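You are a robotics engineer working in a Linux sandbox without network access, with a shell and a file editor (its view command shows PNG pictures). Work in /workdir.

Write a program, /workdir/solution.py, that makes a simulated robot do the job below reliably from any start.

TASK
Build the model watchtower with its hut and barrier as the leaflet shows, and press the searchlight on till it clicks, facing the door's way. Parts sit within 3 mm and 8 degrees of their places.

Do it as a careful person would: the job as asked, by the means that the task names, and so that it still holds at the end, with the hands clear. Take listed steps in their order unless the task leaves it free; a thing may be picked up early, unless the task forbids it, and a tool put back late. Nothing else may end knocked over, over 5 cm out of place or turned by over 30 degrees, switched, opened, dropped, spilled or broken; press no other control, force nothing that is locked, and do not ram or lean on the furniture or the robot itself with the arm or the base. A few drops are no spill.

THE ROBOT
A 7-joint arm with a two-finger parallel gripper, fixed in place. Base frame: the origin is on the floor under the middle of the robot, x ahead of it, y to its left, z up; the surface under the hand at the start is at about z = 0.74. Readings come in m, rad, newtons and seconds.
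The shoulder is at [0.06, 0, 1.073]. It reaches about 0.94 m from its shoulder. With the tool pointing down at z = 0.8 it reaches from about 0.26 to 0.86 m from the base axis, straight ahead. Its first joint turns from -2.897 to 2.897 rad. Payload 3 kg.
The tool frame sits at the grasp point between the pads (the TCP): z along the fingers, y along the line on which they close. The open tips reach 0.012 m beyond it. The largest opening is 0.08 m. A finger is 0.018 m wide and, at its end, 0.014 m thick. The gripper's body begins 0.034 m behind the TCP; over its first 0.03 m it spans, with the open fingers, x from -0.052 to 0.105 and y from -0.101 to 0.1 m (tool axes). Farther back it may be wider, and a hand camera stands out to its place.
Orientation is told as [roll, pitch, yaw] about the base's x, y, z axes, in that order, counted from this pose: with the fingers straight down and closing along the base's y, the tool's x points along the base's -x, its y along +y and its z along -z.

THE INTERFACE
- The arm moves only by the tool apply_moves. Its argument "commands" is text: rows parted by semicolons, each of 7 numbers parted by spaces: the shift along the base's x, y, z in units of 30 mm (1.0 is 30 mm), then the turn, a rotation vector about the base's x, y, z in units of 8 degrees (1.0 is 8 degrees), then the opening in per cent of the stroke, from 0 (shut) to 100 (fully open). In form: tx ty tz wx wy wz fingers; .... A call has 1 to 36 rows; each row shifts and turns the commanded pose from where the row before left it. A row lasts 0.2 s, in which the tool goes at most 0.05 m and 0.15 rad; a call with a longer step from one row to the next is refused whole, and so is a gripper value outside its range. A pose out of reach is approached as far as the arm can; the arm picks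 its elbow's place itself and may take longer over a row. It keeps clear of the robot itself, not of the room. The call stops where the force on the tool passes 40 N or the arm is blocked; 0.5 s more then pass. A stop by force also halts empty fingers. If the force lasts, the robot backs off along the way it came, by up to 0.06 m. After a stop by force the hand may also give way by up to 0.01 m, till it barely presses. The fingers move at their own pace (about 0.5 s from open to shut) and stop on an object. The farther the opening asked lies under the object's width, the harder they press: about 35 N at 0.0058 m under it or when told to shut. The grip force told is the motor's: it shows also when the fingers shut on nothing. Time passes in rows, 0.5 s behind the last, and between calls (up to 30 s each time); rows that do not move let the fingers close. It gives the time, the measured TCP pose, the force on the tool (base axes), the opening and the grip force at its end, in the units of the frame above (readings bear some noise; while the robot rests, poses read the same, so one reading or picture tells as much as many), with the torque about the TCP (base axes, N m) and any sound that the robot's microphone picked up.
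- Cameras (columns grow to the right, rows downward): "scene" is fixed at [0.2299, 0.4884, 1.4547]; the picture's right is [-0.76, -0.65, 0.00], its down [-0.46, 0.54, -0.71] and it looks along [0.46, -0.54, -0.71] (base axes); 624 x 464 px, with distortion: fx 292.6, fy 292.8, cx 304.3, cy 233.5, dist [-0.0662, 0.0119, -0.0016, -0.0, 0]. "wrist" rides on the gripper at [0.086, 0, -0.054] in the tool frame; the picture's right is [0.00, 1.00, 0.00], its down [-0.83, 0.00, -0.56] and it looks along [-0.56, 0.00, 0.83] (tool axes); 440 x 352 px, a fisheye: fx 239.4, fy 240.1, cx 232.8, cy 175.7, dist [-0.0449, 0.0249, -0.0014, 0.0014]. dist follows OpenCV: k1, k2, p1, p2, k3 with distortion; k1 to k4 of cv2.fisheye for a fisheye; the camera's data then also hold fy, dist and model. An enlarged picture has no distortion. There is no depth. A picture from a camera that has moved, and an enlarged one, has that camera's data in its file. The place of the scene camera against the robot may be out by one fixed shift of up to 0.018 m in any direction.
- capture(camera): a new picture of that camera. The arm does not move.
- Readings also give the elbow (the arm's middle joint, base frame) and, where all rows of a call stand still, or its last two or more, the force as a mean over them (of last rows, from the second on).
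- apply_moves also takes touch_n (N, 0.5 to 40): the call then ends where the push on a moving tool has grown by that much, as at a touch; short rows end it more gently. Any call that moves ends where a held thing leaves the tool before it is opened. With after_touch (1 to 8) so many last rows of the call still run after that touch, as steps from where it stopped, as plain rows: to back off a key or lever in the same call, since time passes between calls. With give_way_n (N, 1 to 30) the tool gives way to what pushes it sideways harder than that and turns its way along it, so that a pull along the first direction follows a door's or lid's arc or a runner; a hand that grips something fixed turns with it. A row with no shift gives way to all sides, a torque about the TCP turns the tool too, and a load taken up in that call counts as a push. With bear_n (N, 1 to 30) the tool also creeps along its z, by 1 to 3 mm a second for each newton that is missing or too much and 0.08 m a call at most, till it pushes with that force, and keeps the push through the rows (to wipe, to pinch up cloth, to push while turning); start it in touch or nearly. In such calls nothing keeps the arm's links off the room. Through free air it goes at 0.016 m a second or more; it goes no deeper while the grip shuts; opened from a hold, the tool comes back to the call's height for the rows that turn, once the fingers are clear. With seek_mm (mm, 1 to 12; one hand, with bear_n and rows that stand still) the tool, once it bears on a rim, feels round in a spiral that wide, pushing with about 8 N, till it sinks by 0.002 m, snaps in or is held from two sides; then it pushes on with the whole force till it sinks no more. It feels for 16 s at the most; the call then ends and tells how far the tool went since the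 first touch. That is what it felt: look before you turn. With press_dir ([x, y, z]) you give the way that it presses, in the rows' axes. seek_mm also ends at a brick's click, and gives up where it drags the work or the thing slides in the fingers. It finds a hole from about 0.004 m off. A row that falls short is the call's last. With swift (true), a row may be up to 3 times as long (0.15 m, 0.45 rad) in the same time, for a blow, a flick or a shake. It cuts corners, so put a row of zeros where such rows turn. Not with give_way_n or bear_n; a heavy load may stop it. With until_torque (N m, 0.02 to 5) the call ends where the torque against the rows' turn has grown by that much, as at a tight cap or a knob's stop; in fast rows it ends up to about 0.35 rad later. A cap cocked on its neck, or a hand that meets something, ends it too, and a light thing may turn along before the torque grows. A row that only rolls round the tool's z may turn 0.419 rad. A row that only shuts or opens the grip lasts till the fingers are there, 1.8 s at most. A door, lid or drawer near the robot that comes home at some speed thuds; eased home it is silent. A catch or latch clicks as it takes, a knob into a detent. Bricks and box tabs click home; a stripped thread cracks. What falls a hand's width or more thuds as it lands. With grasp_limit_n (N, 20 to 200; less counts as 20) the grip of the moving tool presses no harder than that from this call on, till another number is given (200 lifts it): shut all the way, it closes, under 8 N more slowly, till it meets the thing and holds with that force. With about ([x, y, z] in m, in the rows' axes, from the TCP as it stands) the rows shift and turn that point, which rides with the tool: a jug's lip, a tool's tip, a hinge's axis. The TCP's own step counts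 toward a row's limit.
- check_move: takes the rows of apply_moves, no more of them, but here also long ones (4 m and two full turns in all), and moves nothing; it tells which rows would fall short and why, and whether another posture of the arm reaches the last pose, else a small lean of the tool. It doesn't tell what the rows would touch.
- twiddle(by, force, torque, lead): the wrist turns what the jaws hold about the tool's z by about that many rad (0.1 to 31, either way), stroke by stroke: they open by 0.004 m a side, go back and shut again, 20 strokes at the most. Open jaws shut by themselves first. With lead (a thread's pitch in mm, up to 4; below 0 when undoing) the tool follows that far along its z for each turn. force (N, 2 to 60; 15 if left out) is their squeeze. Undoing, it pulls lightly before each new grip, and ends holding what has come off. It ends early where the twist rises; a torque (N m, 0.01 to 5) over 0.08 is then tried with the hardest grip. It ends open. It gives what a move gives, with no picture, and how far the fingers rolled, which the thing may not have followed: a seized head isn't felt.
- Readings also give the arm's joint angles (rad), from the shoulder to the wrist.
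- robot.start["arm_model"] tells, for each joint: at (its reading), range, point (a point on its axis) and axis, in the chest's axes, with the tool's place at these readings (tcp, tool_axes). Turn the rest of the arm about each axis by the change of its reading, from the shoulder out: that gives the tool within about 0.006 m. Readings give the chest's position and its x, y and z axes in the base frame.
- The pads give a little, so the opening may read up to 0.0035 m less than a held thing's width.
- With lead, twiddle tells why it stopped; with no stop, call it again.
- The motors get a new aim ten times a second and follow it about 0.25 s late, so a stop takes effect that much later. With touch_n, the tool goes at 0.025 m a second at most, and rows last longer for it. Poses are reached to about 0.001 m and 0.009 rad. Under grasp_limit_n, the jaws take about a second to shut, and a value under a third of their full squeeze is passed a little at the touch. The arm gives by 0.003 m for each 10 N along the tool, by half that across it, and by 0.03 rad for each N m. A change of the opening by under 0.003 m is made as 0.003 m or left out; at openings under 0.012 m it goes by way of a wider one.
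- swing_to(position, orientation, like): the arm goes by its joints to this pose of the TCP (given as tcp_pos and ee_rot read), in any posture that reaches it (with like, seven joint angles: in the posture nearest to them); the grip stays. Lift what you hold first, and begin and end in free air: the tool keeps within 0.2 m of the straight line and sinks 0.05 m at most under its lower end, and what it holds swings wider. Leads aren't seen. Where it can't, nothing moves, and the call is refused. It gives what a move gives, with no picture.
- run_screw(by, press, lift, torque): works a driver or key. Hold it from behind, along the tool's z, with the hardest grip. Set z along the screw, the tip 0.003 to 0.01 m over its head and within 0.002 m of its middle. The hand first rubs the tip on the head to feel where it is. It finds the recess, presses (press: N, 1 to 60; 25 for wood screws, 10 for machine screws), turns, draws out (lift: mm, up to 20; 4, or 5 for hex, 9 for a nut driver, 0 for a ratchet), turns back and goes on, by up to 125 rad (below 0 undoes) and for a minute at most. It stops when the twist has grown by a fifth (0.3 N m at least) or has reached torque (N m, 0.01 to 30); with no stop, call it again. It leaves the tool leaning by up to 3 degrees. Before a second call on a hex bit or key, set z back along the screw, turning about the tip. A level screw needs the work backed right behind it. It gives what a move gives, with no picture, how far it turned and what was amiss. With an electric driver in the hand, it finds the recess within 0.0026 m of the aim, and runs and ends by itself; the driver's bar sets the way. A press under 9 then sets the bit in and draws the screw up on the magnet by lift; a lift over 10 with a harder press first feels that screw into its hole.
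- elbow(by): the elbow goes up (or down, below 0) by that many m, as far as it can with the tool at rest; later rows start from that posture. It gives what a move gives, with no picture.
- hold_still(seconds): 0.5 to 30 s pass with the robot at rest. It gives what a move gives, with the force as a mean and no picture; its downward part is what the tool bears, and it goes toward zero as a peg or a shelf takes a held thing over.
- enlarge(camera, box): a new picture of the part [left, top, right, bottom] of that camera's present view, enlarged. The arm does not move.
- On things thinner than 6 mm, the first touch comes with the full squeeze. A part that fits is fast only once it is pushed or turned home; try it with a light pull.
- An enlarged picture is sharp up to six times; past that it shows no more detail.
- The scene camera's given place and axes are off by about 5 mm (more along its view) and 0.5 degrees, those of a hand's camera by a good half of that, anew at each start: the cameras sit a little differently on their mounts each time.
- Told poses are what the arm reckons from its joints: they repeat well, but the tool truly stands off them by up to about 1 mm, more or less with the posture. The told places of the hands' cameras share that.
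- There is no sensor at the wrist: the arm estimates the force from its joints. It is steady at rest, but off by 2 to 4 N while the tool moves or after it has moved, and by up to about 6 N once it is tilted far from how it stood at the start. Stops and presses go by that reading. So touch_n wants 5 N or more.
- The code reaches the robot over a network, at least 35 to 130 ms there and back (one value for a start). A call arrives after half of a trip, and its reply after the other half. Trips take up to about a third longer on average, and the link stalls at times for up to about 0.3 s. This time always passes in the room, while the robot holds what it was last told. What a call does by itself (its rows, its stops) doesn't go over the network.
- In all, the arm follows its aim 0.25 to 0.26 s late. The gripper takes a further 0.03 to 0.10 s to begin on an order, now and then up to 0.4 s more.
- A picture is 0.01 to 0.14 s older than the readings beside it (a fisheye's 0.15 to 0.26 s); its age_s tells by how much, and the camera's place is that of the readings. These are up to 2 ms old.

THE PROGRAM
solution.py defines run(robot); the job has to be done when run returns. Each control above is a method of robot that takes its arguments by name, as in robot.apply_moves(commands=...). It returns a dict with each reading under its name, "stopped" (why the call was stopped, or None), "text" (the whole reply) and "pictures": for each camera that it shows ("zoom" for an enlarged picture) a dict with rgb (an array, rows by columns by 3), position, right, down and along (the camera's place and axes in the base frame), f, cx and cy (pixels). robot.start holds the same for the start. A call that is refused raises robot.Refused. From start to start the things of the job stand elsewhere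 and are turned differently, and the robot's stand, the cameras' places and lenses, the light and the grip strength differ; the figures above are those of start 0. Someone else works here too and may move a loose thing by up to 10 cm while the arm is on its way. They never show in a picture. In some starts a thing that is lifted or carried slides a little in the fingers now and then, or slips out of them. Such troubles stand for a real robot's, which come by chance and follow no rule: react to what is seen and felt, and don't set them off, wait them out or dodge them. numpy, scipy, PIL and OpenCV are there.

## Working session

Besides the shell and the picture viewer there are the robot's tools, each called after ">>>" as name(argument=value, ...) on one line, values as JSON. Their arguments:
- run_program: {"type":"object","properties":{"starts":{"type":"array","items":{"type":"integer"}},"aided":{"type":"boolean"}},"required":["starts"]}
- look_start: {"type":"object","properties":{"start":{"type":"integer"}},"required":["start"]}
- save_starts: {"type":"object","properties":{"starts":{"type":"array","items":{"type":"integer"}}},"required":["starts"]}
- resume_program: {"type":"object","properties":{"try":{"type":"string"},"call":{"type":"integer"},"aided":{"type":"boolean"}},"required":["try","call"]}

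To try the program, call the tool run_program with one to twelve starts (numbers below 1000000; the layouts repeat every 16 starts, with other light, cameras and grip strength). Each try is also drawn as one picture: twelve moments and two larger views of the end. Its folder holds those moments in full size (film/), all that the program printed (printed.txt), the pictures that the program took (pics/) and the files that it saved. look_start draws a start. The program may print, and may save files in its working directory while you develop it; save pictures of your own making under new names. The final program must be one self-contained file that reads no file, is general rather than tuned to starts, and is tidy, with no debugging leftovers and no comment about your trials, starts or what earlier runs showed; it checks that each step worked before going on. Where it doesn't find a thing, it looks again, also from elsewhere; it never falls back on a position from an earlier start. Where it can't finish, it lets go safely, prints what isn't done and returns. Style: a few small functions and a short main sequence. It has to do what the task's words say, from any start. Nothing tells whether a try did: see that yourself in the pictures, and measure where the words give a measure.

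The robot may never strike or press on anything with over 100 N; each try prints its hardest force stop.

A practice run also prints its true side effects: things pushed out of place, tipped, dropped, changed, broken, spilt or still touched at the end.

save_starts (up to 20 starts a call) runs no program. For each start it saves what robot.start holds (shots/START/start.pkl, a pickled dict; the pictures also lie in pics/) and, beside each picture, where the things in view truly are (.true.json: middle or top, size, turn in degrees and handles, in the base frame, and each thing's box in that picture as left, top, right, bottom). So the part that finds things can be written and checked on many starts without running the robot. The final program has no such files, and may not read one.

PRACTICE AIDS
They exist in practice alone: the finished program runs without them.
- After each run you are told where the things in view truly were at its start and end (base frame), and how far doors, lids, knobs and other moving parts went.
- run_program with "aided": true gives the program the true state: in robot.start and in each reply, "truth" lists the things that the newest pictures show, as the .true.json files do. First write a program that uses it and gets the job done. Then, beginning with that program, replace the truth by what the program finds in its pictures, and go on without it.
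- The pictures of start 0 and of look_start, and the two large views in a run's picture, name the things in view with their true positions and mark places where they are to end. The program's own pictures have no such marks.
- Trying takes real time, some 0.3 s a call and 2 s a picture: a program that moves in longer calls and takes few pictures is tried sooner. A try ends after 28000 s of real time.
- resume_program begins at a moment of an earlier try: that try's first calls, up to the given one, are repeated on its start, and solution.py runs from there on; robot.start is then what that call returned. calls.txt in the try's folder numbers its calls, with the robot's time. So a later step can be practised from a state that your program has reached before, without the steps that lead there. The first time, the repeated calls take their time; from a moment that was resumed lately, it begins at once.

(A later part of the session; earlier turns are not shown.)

View /workdir/tmp_ims.png

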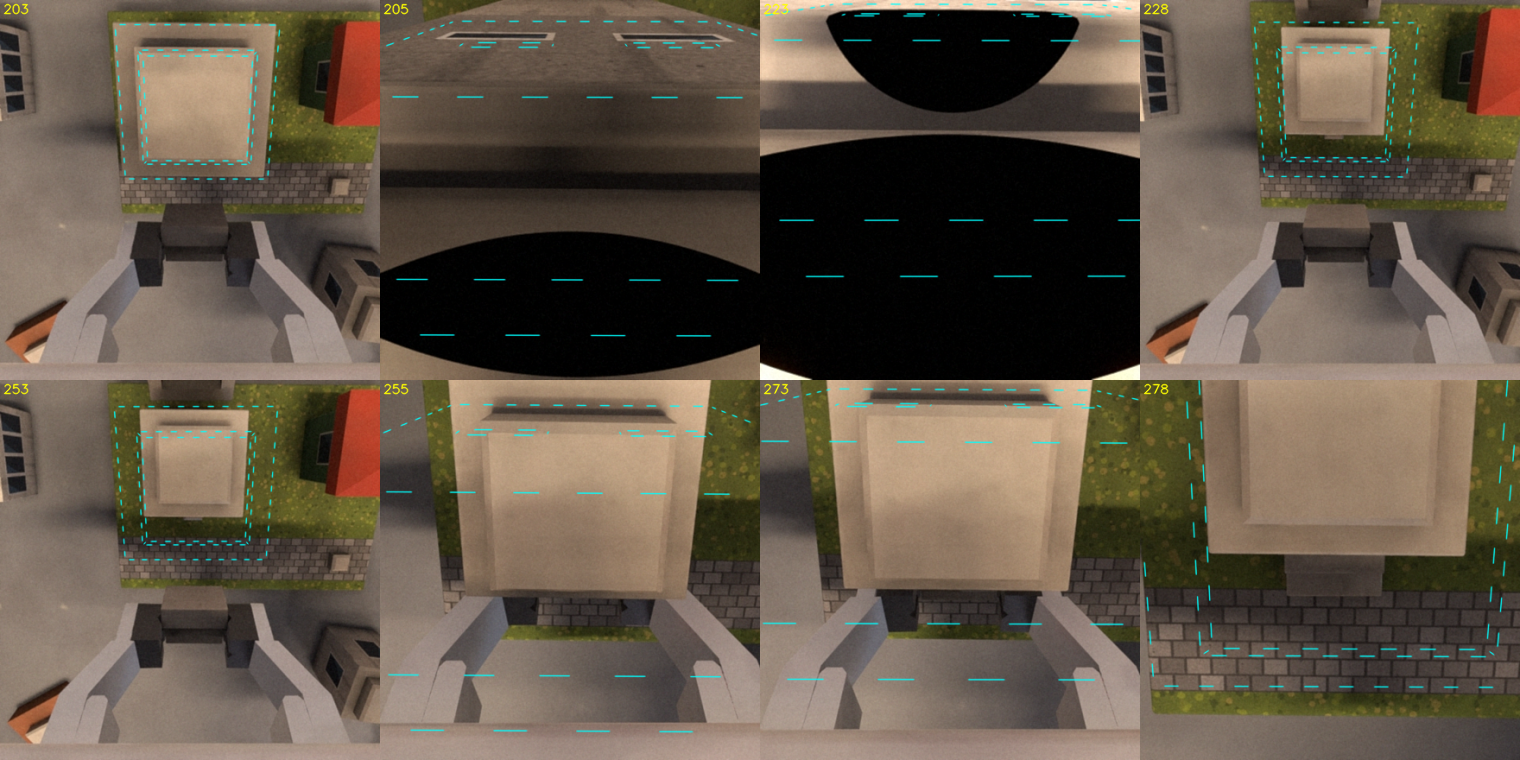

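```bash
cd /workdir; wc -l src/*.py; cat src/1_geometry.py src/2_kit.py
```

```text
  186 src/1_geometry.py
  123 src/2_kit.py
  276 src/3_vision.py
  138 src/4_arm.py
  207 src/5_bench.py
  225 src/6_plan.py
  218 src/7_find.py
  298 src/8_build.py
 1671 total
"""Builds the model watchtower, leaflet step by leaflet step.

Every part is a small solid model whose edges are fitted to enlarged wrist pictures. A planner picks
grasps and ways that the arm reaches and that keep the hand clear; a part that cannot go to its
place in one grasp is set down and taken anew. Shapes are given in mm, all else in m and rad.
"""
import collections
import contextlib
import copy
import functools
import itertools

import cv2
import numpy as np
from scipy.optimize import least_squares
from scipy.spatial import ConvexHull
from scipy.spatial.distance import cdist
from scipy.spatial.transform import Rotation

MM = 0.001
DEG = np.pi / 180
TABLE = 0.74


class Trouble(Exception):
    """A step did not work; the text says why."""


class FellShort(Trouble):
    """The arm could not reach a pose, but met nothing."""


# ---------------------------------------------------------------- poses (4 x 4 matrices)

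def frame(at=(0, 0, 0), turn=(0, 0, 0)):
    pose = np.eye(4)
    pose[:3, :3] = cv2.Rodrigues(np.array(turn, float))[0]
    pose[:3, 3] = at
    return pose


def spin(angle):
    return frame(turn=(0, 0, angle))


def inverse(pose):
    back = np.eye(4)
    back[:3, :3] = pose[:3, :3].T
    back[:3, 3] = -pose[:3, 3] @ pose[:3, :3]
    return back


def carry(pose, points):
    return np.asarray(points) @ pose[:3, :3].T + pose[:3, 3]


def raised(pose, height):
    return frame((0, 0, height)) @ pose


def levelled(pose):
    return frame(pose[:3, 3]) @ spin(bearing(pose[:, 0]))


def difference(start, end):
    """Shift and rotation vector, in the outer axes, that lead from one pose to another."""
    return end[:3, 3] - start[:3, 3], cv2.Rodrigues(end[:3, :3] @ start[:3, :3].T)[0].ravel()


def nudged(pose, shift, turn):
    moved = frame(turn=turn) @ pose
    moved[:3, 3] = pose[:3, 3] + shift
    return moved


def apart(one, other):
    return tuple(np.linalg.norm(part) for part in difference(one, other))


def unit(vectors):
    return vectors / (np.linalg.norm(vectors, axis=-1, keepdims=True) + 1e-12)


def bearing(vector):
    return np.arctan2(vector[1], vector[0])


def wrapped(angle):
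    return (angle + np.pi) % (2 * np.pi) - np.pi


# ---------------------------------------------------------------- solid models

def block(x, y, z):
    """Corners of a box; each argument is a (from, to) pair or a width about zero."""
    spans = [(-s / 2, s / 2) if np.isscalar(s) else s for s in (x, y, z)]
    return np.array(list(itertools.product(*spans))) * MM


def lathe(profile, sides=20):
    """Corners of a body turned about z from (radius, z) pairs."""
    angles = np.arange(sides) * 2 * np.pi / sides
    return np.array([(r * np.cos(a), r * np.sin(a), z) for r, z in profile for a in angles]) * MM


def all_round(corners, quarters=range(4)):
    return [carry(spin(q * np.pi / 2), corners) for q in quarters]


def hull_edges(hull):
    """Ends and face normals of each edge of a convex hull."""
    for face, others in enumerate(hull.neighbors):
        for other in others[others > face]:
            normals = hull.equations[[face, other], :3]
            if normals[0] @ normals[1] < 0.9999:
                yield hull.points[np.intersect1d(*hull.simplices[[face, other]])], normals


class Shape:
    """Convex solids, given as (colour, corners, ...), with marks along their edges and spots on their skin."""

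    def __init__(self, *groups, pitch=4 * MM, shade=0.0):
        self.shade = shade
        self.solids = [(colour, ConvexHull(corners)) for colour, *many in groups for corners in many]
        planes = [np.unique(hull.equations.round(7), axis=0) for _, hull in self.solids]
        self.planes = np.vstack(planes)
        self.first_planes = np.cumsum([0] + [len(p) for p in planes[:-1]])
        self.corners = np.vstack([hull.points[hull.vertices] for _, hull in self.solids])
        self.middle = (self.corners.min(0) + self.corners.max(0)) / 2
        self.radius = np.linalg.norm(self.corners - self.middle, axis=1).max()
        self.mark_edges(pitch)
        self.spot_skin(pitch)
        self.cloud = np.vstack([self.corners, self.marks, self.spots])

    def depth(self, points):
        """How far points lie inside the shape; below zero outside."""
        heights = points @ self.planes[:, :3].T + self.planes[:, 3]
        return -np.maximum.reduceat(heights, self.first_planes, axis=1).min(1)

    def mark_edges(self, pitch):
        marks = []
        for _, hull in self.solids:
            for (a, b), normals in hull_edges(hull):
                length = np.linalg.norm(b - a)
                count = max(1, round(length / pitch))
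                if length > 0.6 * MM:
                    marks += [np.r_[a + (b - a) * (i + 0.5) / count, (b - a) / count, normals.ravel()]
                              for i in range(count)]
        marks = np.array(marks)
        open_faces = [self.depth(marks[:, :3] + 0.05 * MM * (marks[:, a:a + 3] - marks[:, b:b + 3])) < 0
                      for a, b in ((6, 9), (9, 6))]
        marks = marks[(open_faces[0] | open_faces[1]) & (self.depth(marks[:, :3]) < 0.01 * MM)]
        self.marks, self.spans, self.sides = marks[:, :3], marks[:, 3:6], marks[:, 6:].reshape(-1, 2, 3)
        self.rounded = np.sum(self.sides[:, 0] * self.sides[:, 1], axis=1) > np.cos(19 * DEG)

    def spot_skin(self, pitch):
        random, spots, normals, colours = np.random.default_rng(0), [], [], []
        for colour, hull in self.solids:
            triangles = hull.points[hull.simplices]
            areas = np.linalg.norm(np.cross(*(triangles[:, 1:] - triangles[:, :1]).transpose(1, 0, 2)), axis=1)
            chosen = random.choice(len(areas), int(hull.area / pitch ** 2) + 8, p=areas / areas.sum())
            spots.append(np.einsum("nk,nkd->nd", random.dirichlet([1, 1, 1], len(chosen)), triangles[chosen]))
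            normals.append(hull.equations[chosen, :3])
            colours += [colour] * len(chosen)
        spots, normals = np.vstack(spots), np.vstack(normals)
        bare = self.depth(spots + 0.02 * MM * normals) < 0
        self.spots, self.normals, self.colours = spots[bare], normals[bare], np.array(colours)[bare]

    def hides(self, points, eye, margin=-0.15 * MM):
        """Which points the shape, grown by the margin, hides from the eye (all in its own axes)."""
        rays = eye - points - 0.015 * unit(eye - points)
        heights = points @ self.planes[:, :3].T + self.planes[:, 3] - margin
        slopes = rays @ self.planes[:, :3].T + 1e-12
        crossing = -heights / slopes
        enter = np.maximum.reduceat(np.where(slopes < 0, crossing, 0), self.first_planes, axis=1)
        leave = np.minimum.reduceat(np.where(slopes > 0, crossing, 1), self.first_planes, axis=1)
        return (np.maximum(enter, 0) < np.minimum(leave, 1)).any(1)

    def marks_seen_from(self, eye):
        facing = np.einsum("nsd,nd->ns", self.sides, unit(eye - self.marks)) > 0
        seen = np.flatnonzero(np.where(self.rounded, facing[:, 0] != facing[:, 1], facing.any(1)))
        return seen[~self.hides(self.marks[seen], eye)]

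    def spots_seen_from(self, eye):
        seen = np.flatnonzero(np.sum(self.normals * unit(eye - self.spots), axis=1) > 0.2)
        return seen[~self.hides(self.spots[seen], eye)]


# ---------------------------------------------------------------- the kit, the leaflet and the hand

def peg(width, depth, foot, height, x=0, y=0):
    top = foot + height
    corners = [block(width, depth, (foot - 0.15, top - 1.5)), block(width - 3, depth - 3, (top - 1.5, top))]
    return np.vstack(corners) + np.array([x, y, 0]) * MM


def pane(width, x, z):
    """A door or window on the front (-y) of a body of this width."""
    return block(x, (-width / 2 - 0.05, -width / 2 + 0.3), z)


def windows(width, spans, z, quarters=range(4)):
    return ("black", *[corners for x in spans for corners in all_round(pane(width, x, z), quarters)])


def drum(profile):
    return carry(frame((0, 0, 28 * MM), (np.pi / 2, 0, 0)), lathe(profile))


class Part:
    """A part, its seat on the part under it, and the faces by which it can be gripped.

    A grip is (closing axis, its span along that axis, rectangles that the pads may press on), the
    rectangles given along the two other axes. Square parts look the same after a quarter turn.
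    """

    def __init__(self, name, shape, under=None, seat=(0, 0, 0), grips=(), square=False, peg_height=8):
        self.name, self.shape, self.under, self.grips, self.square = name, shape, under, grips, square
        self.seat, self.peg_height = frame(np.array(seat) * MM), peg_height * MM

    def rests(self):
        """The ways in which the part can lie on a level top through the origin, the upright one first."""
        solids = [hull for _, hull in self.shape.solids]
        centre = np.average([h.points.mean(0) for h in solids], axis=0, weights=[h.volume for h in solids])
        rests = [frame((*-self.shape.middle[:2], 0))]
        for face in np.unique(ConvexHull(self.shape.corners).equations.round(4), axis=0):
            rest = frame(turn=Rotation.align_vectors([[0, 0, -1]], [face[:3]])[0].as_rotvec())
            rest = frame((*-carry(rest, self.shape.middle)[:2], -face[3])) @ rest
            corners, (*above, height) = carry(rest, self.shape.corners), carry(rest, centre)
            rim = ConvexHull(corners[corners[:, 2] < 0.3 * MM, :2]).equations
            known = max(same[2, :3] @ rest[2, :3] for other in rests for same in self.alike(other))
            if (rim @ [*above, 1]).max() < -0.2 * height and known < np.cos(15 * DEG):
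                rests.append(rest)
        return rests

    def alike(self, pose):
        return [pose @ spin(q * np.pi / 2) for q in range(4 if self.square else 1)]

    def off(self, pose, other):
        """Distance and angle between two poses, as far as they can be told apart."""
        return min((apart(pose, same) for same in self.alike(other)), key=lambda gap: gap[1])


def walls(width, height):
    return [(axis, (-width / 2, width / 2), [((-width / 2, width / 2), (0, height))]) for axis in (0, 1)]


def storey(name, width, height, under, seat, colour, *trim, square=True):
    shape = Shape((colour, block(width, width, (0, height))), ("grey", peg(30, 30, height, 8)), *trim)
    return Part(name, shape, under, seat, walls(width, height), square)


BASE = Part("tower base", Shape(
    ("soil", block(170, 130, (0.3, 21.8))), ("grey", block(170, (-57.4, -27.8), (21.75, 21.85))),
    ("green", block(170, (-65, -57.4), (21.75, 21.85)), block(170, (-27.8, 65), (21.75, 21.85))),
    ("pale", peg(30, 30, 22, 8, -35, 20), peg(18, 18, 22, 7, 48, 28), peg(12, 8, 22, 5, -35, -10.85),
     peg(11, 11, 22, 6.8, 62.3, -42.4)), pitch=5 * MM))
HUT = Part("sentry hut", Shape(
    ("green", block(34, 34, (0, 42))), ("grey", peg(18, 18, 42, 7)), ("red", pane(34, 16.4, (0, 34))),
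    windows(34, [14], (22, 33.7), (1, 2, 3))), BASE, (48, 28, 22), walls(34, 42), peg_height=7)
DOOR = storey("door storey", 44, 52, BASE, (-35, 20, 22), "grey", ("red", pane(44, 18.6, (17.4, 48.2))), square=False)
HUT_ROOF = Part("pointed roof", Shape(("red", np.vstack([block(42.6, 42.6, (0, 9.3)), [0, 0, 23.1 * MM]]))),
                HUT, (0, 0, 42), walls(42, 9), True, 7)
SLIT = storey("slit storey", 44, 38, DOOR, (0, 0, 52), "grey", windows(44, [(-14, -4), (4, 14)], (20, 22.6)))
STAIR = Part("door stair", Shape(
    ("grey", block(24, (-16, -8), (0, 6)), block(24, (-8, 0), (0, 12)), block(24, (0, 8), (0, 18))), pitch=3 * MM),
    BASE, (-35, -10.85, 22), [(0, (-12, 12), [((-16, -8), (0, 6)), ((-8, 0), (0, 12)), ((0, 8), (0, 18))]),
                           (1, (-16, 8), [((-12, 12), (0, 6))])], peg_height=5)
WINDOW = storey("window storey", 44, 45, SLIT, (0, 0, 38), "grey", windows(44, [16], (16, 33.6)))
BARRIER = Part("striped barrier", Shape(
    ("grey", block(22, 22, (0, 24)), *[block((x, x + 9), 4, (18, 22)) for x in (-65, -47, -29)]),
    ("red", *[block((x, x + 9), 4, (18, 22)) for x in (-56, -38, -20)]),
    ("black", block((-62, -57.3), 4.8, (0, 18))), pitch=3 * MM), BASE, (62.3, -42.4, 22), walls(22, 24), peg_height=7)
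LEDGE = storey("tower ledge", 58, 14, WINDOW, (0, 0, 45), "brown")
CABIN = storey("lookout cabin", 54, 36, LEDGE, (0, 0, 14), "grey",
               windows(54, [(x - 4.9, x + 4.9) for x in (-18, -6, 6, 18)], (13.1, 30)))
ROOF = Part("railed roof", Shape(
    ("grey", block(58, 58, (0, 13.3)), *all_round(block(51.8, (24.7, 25.9), (22.3, 23.5))),
     *all_round(block((24.7, 25.9), (24.7, 25.9), (13.3, 22.3)))),
    ("yellow", lathe([(2.5, 13.3), (2.5, 19.5), (1.7, 21)]))), CABIN, (0, 0, 36), walls(58, 13), True)
LAMP = Part("searchlight", Shape(
    ("black", lathe([(10, 0), (10, 8)]), lathe([(4, 8), (4, 20)])),
    ("grey", drum([(6, -11.2), (10, -7.2), (10, 10), (9, 11)])), ("yellow", drum([(8.9, 10.9), (8.9, 11.1), (3, 11.9)])),
    pitch=2.5 * MM), ROOF, (0, 0, 13.3),
    [(0, (-10, 10), [((-9, 7), (25, 31))]), (1, (-11.8, 11.2), [((-5, 5), (23, 33))])])
STEPS = [HUT, DOOR, HUT_ROOF, SLIT, STAIR, WINDOW, BARRIER, LEDGE, CABIN, ROOF, LAMP]

LEAFLET = Part("leaflet", Shape(("paper", carry(frame(turn=(62 * DEG, 0, 0)), block(420, (0, 297), (0, 2)))),
                                pitch=10 * MM, shade=12 * MM))
WALLS = Part("walls", Shape(("grey", block(1200, (190, 200), (0, 650)), block((-585, -575), (-900, 200), (0, 650))),
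                            pitch=30 * MM))
SCENE_CAMERA = Part("scene camera", Shape(("black", block(100, 100, (-40, 100))), pitch=20 * MM))
ANYTHING = object()

CAMERA = frame((0.086, 0, -0.054))
CAMERA[:3, :3] = unit(np.array([[0, 1, 0], [-0.828, 0, -0.56], [-0.56, 0, 0.828]])).T
PALM = Shape(("grey", np.vstack([block(42, 196, (-42, -34)), block(50, 206, (-60, -42)), block(62, 206, (-112, -90))]),
              block((-52, -25), 36, (-87, -45)), block(64, 230, (-132, -88)), lathe([(62, -170), (62, -110)], 8),
              carry(CAMERA, block(30, 28, (-31, -3))), np.vstack([block((25, 35), 14, (-103, -88)),
                                                                 block((85, 95), 14, (-80, -64))])),
             pitch=20 * MM, shade=2 * MM)
FINGER = Shape(("grey", block(18, (0, 14), (-8, 12)), np.vstack([block(18, (6, 14), (-8, -7)), block(21, (12, 27), (-26, -24))]),
                block(21, (12, 27), (-36, -24))), shade=1.5 * MM)


def hand(tool, opening):
    """The hand's shapes and poses."""
    return [(PALM, tool)] + [(FINGER, tool @ spin(a) @ frame((0, opening / 2, 0))) for a in (0, np.pi)]
```

```bash
cd /workdir; cat src/3_vision.py src/4_arm.py
```

```text
# ---------------------------------------------------------------- pictures

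def sample(image, pixels):
    """Colours at sub-pixel places."""
    flat = pixels.reshape(-1, 2).astype(np.float32)
    rows = np.resize(flat, (len(flat) // 1024 + 1, 1024, 2))
    found = cv2.remap(image, rows, None, cv2.INTER_LINEAR, borderMode=cv2.BORDER_REPLICATE)
    return found.reshape(-1, 3)[:len(flat)].reshape(*pixels.shape[:-1], 3)


def toned(light):
    """Light on a scale where equal steps are equal contrasts."""
    return np.log(np.sqrt(light) + 24)


class View:
    """An enlarged picture, its camera, and the (shape, pose) pairs known to stand in its way."""

    def __init__(self, picture, mount=np.eye(4), screens=()):
        self.rgb = picture["rgb"].astype(np.float32)
        self.light = cv2.GaussianBlur((self.rgb + 1) ** 2, (0, 0), 0.8)
        self.tone = toned(self.light)
        self.grey = np.median(self.tone[::4, ::4], axis=(0, 1))
        self.size = np.array(self.rgb.shape[1::-1])
        self.focal, self.centre = picture["f"], np.array([picture["cx"], picture["cy"]])
        self.told = frame(picture["position"])
        self.told[:3, :3] = Rotation.from_matrix(np.array([picture[k] for k in ("right", "down", "along")]).T).as_matrix()
        self.pose = self.told @ mount
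        self.screens = list(screens)
        self.maps = {}

    @property
    def eye(self):
        return self.pose[:3, 3]

    def local(self, points):
        return (points - self.eye) @ self.pose[:3, :3]

    def pixels(self, points):
        local = self.local(points)
        return local[..., :2] / np.maximum(local[..., 2:], MM) * self.focal + self.centre

    def on_level(self, pixels, height):
        """Where the rays through these pixels meet a level plane."""
        rays = np.c_[(pixels - self.centre) / self.focal, np.ones(len(pixels))] @ self.pose[:3, :3].T
        return self.eye + rays * (height - self.eye[2]) / np.minimum(rays[:, 2:], -0.01)

    def scale(self, point):
        """Pixels per metre at a point."""
        return self.focal / max(self.local(point)[2], 0.02)

    def shows(self, points, owner=None):
        """Which points lie in the picture with no screen, save their owner, before them."""
        pixels = self.pixels(points)
        free = ((pixels > 3) & (pixels < self.size - 4)).all(1)
        for shape, pose in self.screens:
            if shape is not owner and free.any():
                back = inverse(pose)
                free[free] = ~shape.hides(carry(back, points[free]), carry(back, self.eye), shape.shade)
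        return free

    def edges_of(self, shape, pose, screened=True):
        """Places, pixels, picture directions and lengths of the edge marks in sight."""
        seen = shape.marks_seen_from(carry(inverse(pose), self.eye))
        points, spans = carry(pose, shape.marks[seen]), shape.spans[seen] @ pose[:3, :3].T
        if screened:
            free = self.shows(points, shape)
            points, spans = points[free], spans[free]
        strokes = self.pixels(points + spans / 2) - self.pixels(points - spans / 2)
        return points, self.pixels(points), unit(strokes), np.linalg.norm(strokes, axis=1)

    def nearest_edges(self, pixels, along, lengths, reach):
        """Offset (pixels) and contrast of the likeliest picture edge across each mark."""
        steps = np.arange(-np.ceil(reach) - 2, np.ceil(reach) + 3)
        taps = np.linspace(-0.4, 0.4, 5)[:, None] * (along * lengths[:, None])[:, None, None]
        across = steps[:, None, None] * (along @ [[0, 1], [-1, 0]])[:, None, None]
        profile = sample(self.light, pixels[:, None, None] + across + taps).mean(2)
        slope, contrast = (np.linalg.norm(p[:, 2:] - p[:, :-2], axis=2) for p in (profile, toned(profile)))
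        before, here, after = slope[:, :-2], slope[:, 1:-1], slope[:, 2:]
        peaks = np.where((here >= before) & (here > after), contrast[:, 1:-1], 0)
        best = np.argmax(np.sqrt(peaks) * np.exp(-(steps[2:-2] / reach) ** 2), axis=1)
        before, here, after, peak = (a[np.arange(len(best)), best] for a in (before, here, after, peaks))
        return steps[2:-2][best] + (after - before) / np.maximum(4 * here - 2 * (before + after), 1e-6) * (peak > 0), peak


def firmness(contrast):
    return contrast ** 2 / (contrast ** 2 + 0.06 ** 2)


def edge_terms(view, shape, pose, reach):
    """For each mark in sight: its place, the way it would have to move, how far (m), and a weight."""
    points, pixels, along, lengths = view.edges_of(shape, pose)
    if not len(points):
        return np.zeros((0, 3)), np.zeros((0, 3)), np.zeros(0), np.zeros(0)
    scale = view.scale(pose[:3, 3])
    reach = max(reach * scale, 1.5)
    offsets, contrast = view.nearest_edges(pixels, along, lengths, reach)
    across, local = along @ [[0, 1], [-1, 0]], view.local(points)
    ways = np.c_[across, -np.sum(across * local[:, :2], axis=1) / local[:, 2]] @ view.pose[:3, :3].T
    weights = firmness(contrast) * np.minimum(lengths / scale / (3 * MM), 1.5) / (1 + (2.5 * offsets / reach) ** 2)
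    return points, ways, offsets * local[:, 2] / view.focal, weights


LOOSE = np.array([20 * MM, 20 * MM, 1 * MM, 0.2 * DEG, 0.2 * DEG, 30 * DEG])
FREE = np.array([8 * MM, 8 * MM, 8 * MM, 2 * DEG, 2 * DEG, 5 * DEG])
ASKEW = np.array([8 * MM, 8 * MM, 8 * MM, 15 * DEG, 15 * DEG, 15 * DEG])
REACHES = np.array([3, 2.5, 2, 1.5, 1, 1, 0.6, 0.6, 0.4]) * MM


def fitted(shape, guess, views, play=LOOSE, axes=np.eye(4), reaches=REACHES):
    """The pose whose edges lie on the pictures' edges; play is the guess's doubt along and about the axes."""
    basis = np.kron(np.eye(2), axes[:3, :3])
    stiffness = basis @ np.diag(play ** -2.0) @ basis.T
    pose = guess
    for reach in reaches:
        normal, pull = stiffness.copy(), stiffness @ np.concatenate(difference(pose, guess))
        for view in views:
            points, ways, gaps, weights = edge_terms(view, shape, pose, reach)
            levers = np.c_[ways, np.cross(points - pose[:3, 3], ways)]
            weighted = levers.T * weights / (0.3 * MM + reach) ** 2
            normal, pull = normal + weighted @ levers, pull + weighted @ gaps
        step = np.linalg.solve(normal, pull)
        pose = nudged(pose, step[:3], step[3:])
    return pose


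# ---------------------------------------------------------------- recognising

def edge_maps(view, shrink):
    """For eight directions, how clearly an edge of that direction lies near each pixel of the shrunk picture."""
    if shrink not in view.maps:
        small = cv2.resize(view.tone, None, fx=shrink, fy=shrink, interpolation=cv2.INTER_AREA)
        right, down = (cv2.Sobel(small, -1, *order) / 4 for order in ((1, 0), (0, 1)))
        slopes = [np.linalg.norm(down * np.cos(a) - right * np.sin(a), axis=2) for a in np.arange(8) * np.pi / 8]
        maps = [cv2.dilate(firmness(np.maximum(slopes[i] - 1.5 * slopes[i - 4], 0)), np.ones((2, 2))) for i in range(8)]
        view.maps[shrink] = np.array([np.pad(m - 0.6 * cv2.GaussianBlur(m, (0, 0), 5), 1) for m in maps], np.float32)
    return view.maps[shrink]


def searched(shape, stances, view, centre, radius, cell=2 * MM, keep=2):
    """The stances (poses about the origin), shifted level to within radius of centre, that best match the edges."""
    shrink = min(1, round(1.3 / (cell * view.scale(centre)), 2))
    maps = edge_maps(view, shrink)
    line = np.arange(-radius, radius + cell / 2, cell)
    shifts = np.array([(x, y, 0) for x in line for y in line if np.hypot(x, y) <= radius])
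    steps, found = (shifts @ view.pose[:3, :3]).astype(np.float32).T[:, :, None], []
    for stance in stances:
        pose = frame((*centre[:2], 0)) @ stance
        points, _, along, lengths = view.edges_of(shape, pose, screened=False)
        chosen = np.searchsorted(np.cumsum(lengths), (np.arange(90) + 0.5) / 90 * lengths.sum())
        x, y, z = view.local(points[chosen]).astype(np.float32).T[:, None] + steps
        columns, rows = (np.clip(a / z * np.float32(view.focal * shrink) + np.float32((c + 0.5) * shrink + 1.5), 0, n - 1).astype(np.int32)
                         for a, c, n in zip((x, y), view.centre, maps.shape[:0:-1]))
        directions = (np.round(bearing(along[chosen].T) * 8 / np.pi) % 8).astype(np.int32)
        scores = maps.ravel()[(directions * maps.shape[1] + rows) * maps.shape[2] + columns].mean(1)
        found.append((scores.max(), frame(shifts[scores.argmax()]) @ pose))
    best = []
    for _, pose in sorted(found, key=lambda f: -f[0]):
        if len(best) < keep and all(d > 5 * cell or a > 20 * DEG for d, a in (apart(pose, other) for other in best)):
            best.append(pose)
    return best


def edge_support(shape, pose, views, within=0.5 * MM):
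    """The length (m) of the shape's edges that the pictures confirm, and the length in sight."""
    confirmed = total = 0
    for view in views:
        _, pixels, along, lengths = view.edges_of(shape, pose)
        if len(pixels):
            scale = view.scale(carry(pose, shape.middle))
            near = max(within * scale, 1.2)
            offsets, contrast = view.nearest_edges(pixels, along, lengths, 1.5 * near)
            confirmed += lengths @ (firmness(1.5 * contrast) * np.exp(-(offsets / near) ** 4)) / scale
            total += lengths.sum() / scale
    return confirmed, total


def tints(view, pixels):
    """Brightness, redness and yellowness at pixels, against the grey of the table."""
    red, green, blue = np.moveaxis(sample(view.tone, pixels) - view.grey, -1, 0)
    return np.stack([(red + green) / 2, red - green, green - blue], -1)


def tint_of(shape, pose, views, colour):
    """The tints that the views show where the shape has this colour; not a number if none shows most of it."""
    found = []
    for view in views:
        seen = shape.spots_seen_from(carry(inverse(pose), view.eye))
        points = carry(pose, shape.spots[seen[shape.colours[seen] == colour]])
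        points = points[view.shows(points, shape)]
        if len(points) > 0.6 * np.sum(shape.colours == colour):
            found += list(tints(view, view.pixels(points)))
    return np.median(found, axis=0) if found else np.full(3, np.nan)


def unrest(view):
    """How strongly corners, and edges of any kind, show round each pixel, known things apart."""
    grid = np.dstack(np.meshgrid(*(np.arange(2, length, 4) for length in view.size)))
    bare = view.shows(view.on_level(grid.reshape(-1, 2), TABLE)).reshape(grid.shape[:2])
    bare = cv2.resize(cv2.erode(bare.astype(np.float32), np.ones((3, 3))), view.size) > 0.99
    right, down = (cv2.Sobel(view.tone, -1, *order) / 4 * bare[..., None] for order in ((1, 0), (0, 1)))
    slope = np.sqrt(np.sum(right ** 2 + down ** 2, axis=2)) + 1e-6
    xx, xy, yy = (cv2.GaussianBlur(firmness(slope / 2.5) / slope ** 2 * np.sum(a * b, axis=2), (0, 0), 9)
                  for a, b in ((right, right), (right, down), (down, down)))
    return (xx + yy) / 2 - np.hypot((xx - yy) / 2, xy), xx + yy


def plain_share(view, edges, places, radius):
    """For each place, the share of a ring about it that shows bare grey table, and the share that is in sight."""
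    angles = np.arange(24) * np.pi / 12
    rings = places[:, None] + radius * np.c_[np.cos(angles), np.sin(angles), 0 * angles]
    pixels, shown = view.pixels(rings), view.shows(rings.reshape(-1, 3)).reshape(-1, len(angles))
    plain = (sample(cv2.merge([edges] * 3), pixels)[..., 0] < 0.13) & (np.abs(tints(view, pixels)[..., 1:]).max(-1) < 0.1)
    return (plain & shown).mean(1), shown.mean(1)


def lone_corners(view):
    """Places of corners, the strongest first: the clear ones amid bare table, and the doubtful ones."""
    corners, edges = unrest(view)
    rows, columns = np.nonzero((corners == cv2.dilate(corners, np.ones((15, 15)))) & (corners > 0.05))
    order = np.argsort(-corners[rows, columns])
    spots, clear = view.on_level(np.c_[columns, rows][order], TABLE + 0.02), corners[rows, columns][order] > 0.075
    free = view.shows(spots)
    if not free.any():
        return [], []
    plain, shown = plain_share(view, edges, spots, 0.06)
    likely = free & clear & (plain > 0.52 * shown)
    return spots[likely], spots[free & ~likely & (plain > np.where(clear, 0.1, 0.52) * shown)]


def stances(part, rests, step):
    """The part lying on the table at the origin in each of these ways, turned all round."""
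    return [spin(angle) @ raised(rest, TABLE) for rest in rests
            for angle in np.arange(0, np.pi / 2 if part.square and abs(rest[2, 2]) > 0.99 else 2 * np.pi, step)]


def evidence(shape, pose, views, within=0.5 * MM):
    """The length (m) of edges that speak for the pose, less those that speak against it."""
    confirmed, total = edge_support(shape, pose, views, within)
    return confirmed - total / 2


def match(shape, pose, views, within=0.5 * MM):
    """The share of the edges in sight that the pictures confirm."""
    confirmed, total = edge_support(shape, pose, views, within)
    return confirmed / (total + 0.01)


def relocated(shape, guess, views, radius, play=LOOSE, turns=(0,)):
    """The best fit within a level shift of radius from the guess."""
    turned = [spin(turn) @ frame((*-guess[:2, 3], 0)) @ guess for turn in turns]
    found = searched(shape, turned, views[-1], guess[:3, 3], radius, max(2 * MM, shape.radius / 35), 3)
    return max((fitted(shape, pose, views, play) for pose in [guess] + found), key=lambda p: match(shape, p, views))


def mount_error(shape, pose, views):
    """The wrist camera's offset from its told place, from views of one thing that lies on the table."""
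    sightings = []
    for view in views:
        seen = relocated(shape, pose, [view], 25 * MM, FREE, np.arange(-3, 4) * DEG)
        seen = fitted(shape, seen, [view], FREE)
        if match(shape, seen, [view]) > 0.55:
            sightings.append((view.told, inverse(view.pose) @ seen))
    if len(sightings) < 3:
        raise Trouble("the base is not where it was")

    def misfits(x):
        thing, mount = frame((x[0], x[1], TABLE)) @ spin(x[2]), frame(x[3:6], x[6:])
        gaps = [difference(thing, told @ mount @ local) for told, local in sightings]
        return np.concatenate([np.r_[shift / (0.5 * MM), turn / (0.25 * DEG)] for shift, turn in gaps]
                              + [x[3:6] / (3 * MM), x[6:] / (0.35 * DEG)])

    x = least_squares(misfits, np.r_[pose[:2, 3], bearing(pose[:, 0]), np.zeros(6)], loss="soft_l1", f_scale=2).x
    return frame(x[3:6], x[6:]), frame((x[0], x[1], TABLE)) @ spin(x[2])


# ---------------------------------------------------------------- the arm

DOWN = np.diag([-1.0, 1, -1, 1])
STROKE = 0.08
TWIST = 2  # the joint that leans the elbow aside
SHORT = "it fell short"


class Arm:
    """The robot's kinematics, its moves and its newest readings."""

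    def __init__(self, robot):
        model, chest = robot.start["arm_model"], np.array(robot.start["chest position"])
        self.robot, self.state = robot, robot.start
        self.rest, self.limits = np.array(model["at"]), np.array(model["range"])
        self.points, self.axes = np.array(model["point"]) + chest, unit(np.array(model["axis"]))
        self.rest_tool = self.tool
        self.opening, self.clicked = STROKE, False

    @property
    def tool(self):
        return frame(self.state["tcp_pos"], Rotation.from_euler("xyz", self.state["ee_rot"]).as_rotvec()) @ DOWN

    @property
    def joints(self):
        return np.array(self.state["joint angles"])

    @property
    def width(self):
        return self.state["gripper_width"]

    @property
    def upthrust(self):
        return self.state["contact_force"][2]

    def chain(self, joints):
        """Points and axes of the joints, and the tool's poses, for rows of joint angles."""
        pose, points, axes = np.tile(np.eye(4), (len(joints), 1, 1)), [], []
        for point, axis, angles in zip(self.points, self.axes, (joints - self.rest).T):
            points.append(pose[:, :3, :3] @ point + pose[:, :3, 3])
            axes.append(pose[:, :3, :3] @ axis)
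            step = np.tile(np.eye(4), (len(joints), 1, 1))
            step[:, :3, :3] = Rotation.from_rotvec(np.outer(angles, axis)).as_matrix()
            step[:, :3, 3] = point - step[:, :3, :3] @ point
            pose = pose @ step
        return np.stack(points, 1), np.stack(axes, 1), pose @ self.rest_tool

    def solve(self, tools, seeds):
        """Joint angles near the seeds, with the upper arm twisted as in them, that reach the tool poses.

        Also tells how far (rad) they stay from stops and stretched-out postures; below 0 is out of reach.
        """
        tools = np.array(tools)
        joints = np.array(np.broadcast_to(seeds, (len(tools), 7)))
        for _ in range(25):
            points, axes, reached = self.chain(joints)
            turn = Rotation.from_matrix(tools[:, :3, :3] @ reached[:, :3, :3].transpose(0, 2, 1)).as_rotvec()
            error = np.c_[tools[:, :3, 3] - reached[:, :3, 3], 0.3 * turn]
            levers = np.dstack([np.cross(axes, reached[:, None, :3, 3] - points), 0.3 * axes])
            levers[:, TWIST] = 0
            step = np.linalg.solve(levers @ levers.transpose(0, 2, 1) + 1e-4 * np.eye(7), levers @ error[..., None])
            joints += step[..., 0] / np.maximum(1, np.abs(step).max(1) / 0.5)
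            if np.abs(step).max() < 1e-3:
                break
        return joints, np.where(np.abs(error).max(1) < MM, self.ease(joints), -1)

    def ease(self, joints):
        ease = np.minimum(joints - self.limits[:, 0], self.limits[:, 1] - joints).min(1)
        return np.minimum(ease, np.minimum(joints[:, 3] - 0.55, joints[:, 5] - 0.15))

    def postures(self, tools, twists=(0, 0.7, -0.7, 1.2, -1.2)):
        """Joint angles and ease for tool poses; the elbow is up, and leans aside only where that helps."""
        tools = np.array(tools)
        best, most = np.zeros((len(tools), 7)), np.full(len(tools), -np.inf)
        for twist in twists:
            hard = np.flatnonzero(most < 0.2)
            if len(hard):
                seeds = np.tile([0, 0.3 + abs(twist) / 2, twist, 1.9, 0, 1.1, 0], (len(hard), 1))
                wrists = tools[hard, :3, 3] - 0.21 * tools[hard, :3, 2] - self.points[0]
                seeds[:, 0] = bearing(wrists.T) - bearing(self.chain(seeds)[0][0, 5] - self.points[0])
                points, axes, reached = self.chain(seeds)
                seeds[:, 6] = bearing(reached[:, :3, 1].T) - bearing(tools[hard, :3, 1].T)
                joints, ease = self.solve(tools[hard], seeds)
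                joints = wrapped(joints - self.limits.mean(1)) + self.limits.mean(1)
                ease = np.where(ease == -1, -1, self.ease(joints))
                better = ease > most[hard] + 0.05
                best[hard[better]], most[hard[better]] = joints[better], ease[better]
        return best, most

    def link_balls(self, joints):
        """Middles of balls, 0.06 m in radius, that cover the forearm, its bulge and the wrist."""
        points, axes, tool = (a[0] for a in self.chain(joints[None]))
        spine = np.vstack([np.linspace(points[3], points[5], 9), np.linspace(points[5], carry(tool, (0, 0, -0.21)), 3)])
        return np.vstack([spine, spine[4:9] + 0.04 * axes[5], spine[5:9] + 0.08 * axes[5]])

    def follow(self, poses, stride=0.04, **options):
        """Moves through the poses and comes to rest; tells why it stopped short, if it did."""
        rows = []
        for start, end in zip([self.tool, *poses], poses):
            shift, turn = difference(start, end)
            count = int(max(np.linalg.norm(shift) / stride, np.linalg.norm(turn) / 0.13)) + 1
            rows += [np.r_[shift / 0.03, turn / (8 * DEG)] / count] * count
        rows.append(np.zeros(6))
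        for first in range(0, len(rows), 36):
            text = ";".join(" ".join(f"{v:.4f}" for v in (*row, 100 * self.opening / STROKE))
                            for row in rows[first:first + 36])
            self.state = self.robot.apply_moves(commands=text, **options)
            self.clicked |= any(sound in str(self.state.get("heard")) for sound in ("snap", "click"))
            if self.state["stopped"]:
                return self.state["stopped"]
        gap, turn = apart(poses[-1], self.tool) if poses else (0, 0)
        return SHORT if gap > 8 * MM or turn > 3 * DEG else None

    def swing(self, pose, joints):
        """Goes to a pose by the joints, ending in that posture; where that is refused, along the same way by rows."""
        turned = Rotation.from_matrix((pose @ DOWN)[:3, :3]).as_euler("xyz")
        try:
            self.state = self.robot.swing_to(position=pose[:3, 3].tolist(), orientation=turned.tolist(), like=joints.tolist())
        except self.robot.Refused:
            return self.follow([*self.chain(np.linspace(self.joints, joints, 14)[1:-1])[2], pose])
        return self.state["stopped"]

    def set_fingers(self, opening):
        self.opening = float(np.clip(opening, 0, STROKE))
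        self.follow([])

    def picture(self, point, radius):
        """An enlarged wrist picture of the ball about this point."""
        lens = self.robot.start["pictures"]["wrist"]
        local = carry(inverse(self.tool @ CAMERA), point)
        slant = np.arctan2(np.linalg.norm(local[:2]), local[2])
        size = np.array(lens["rgb"].shape[1::-1])
        half = np.clip(lens["f"] * np.arctan(radius / np.linalg.norm(local)), 36, 140)
        middle = np.clip(unit(local[:2]) * slant * lens["f"] + [lens["cx"], lens["cy"]], half, size - half)
        box = [int(v) for v in (*(middle - half), *(middle + half))]
        return self.robot.enlarge(camera="wrist", box=box)["pictures"]["zoom"]
```

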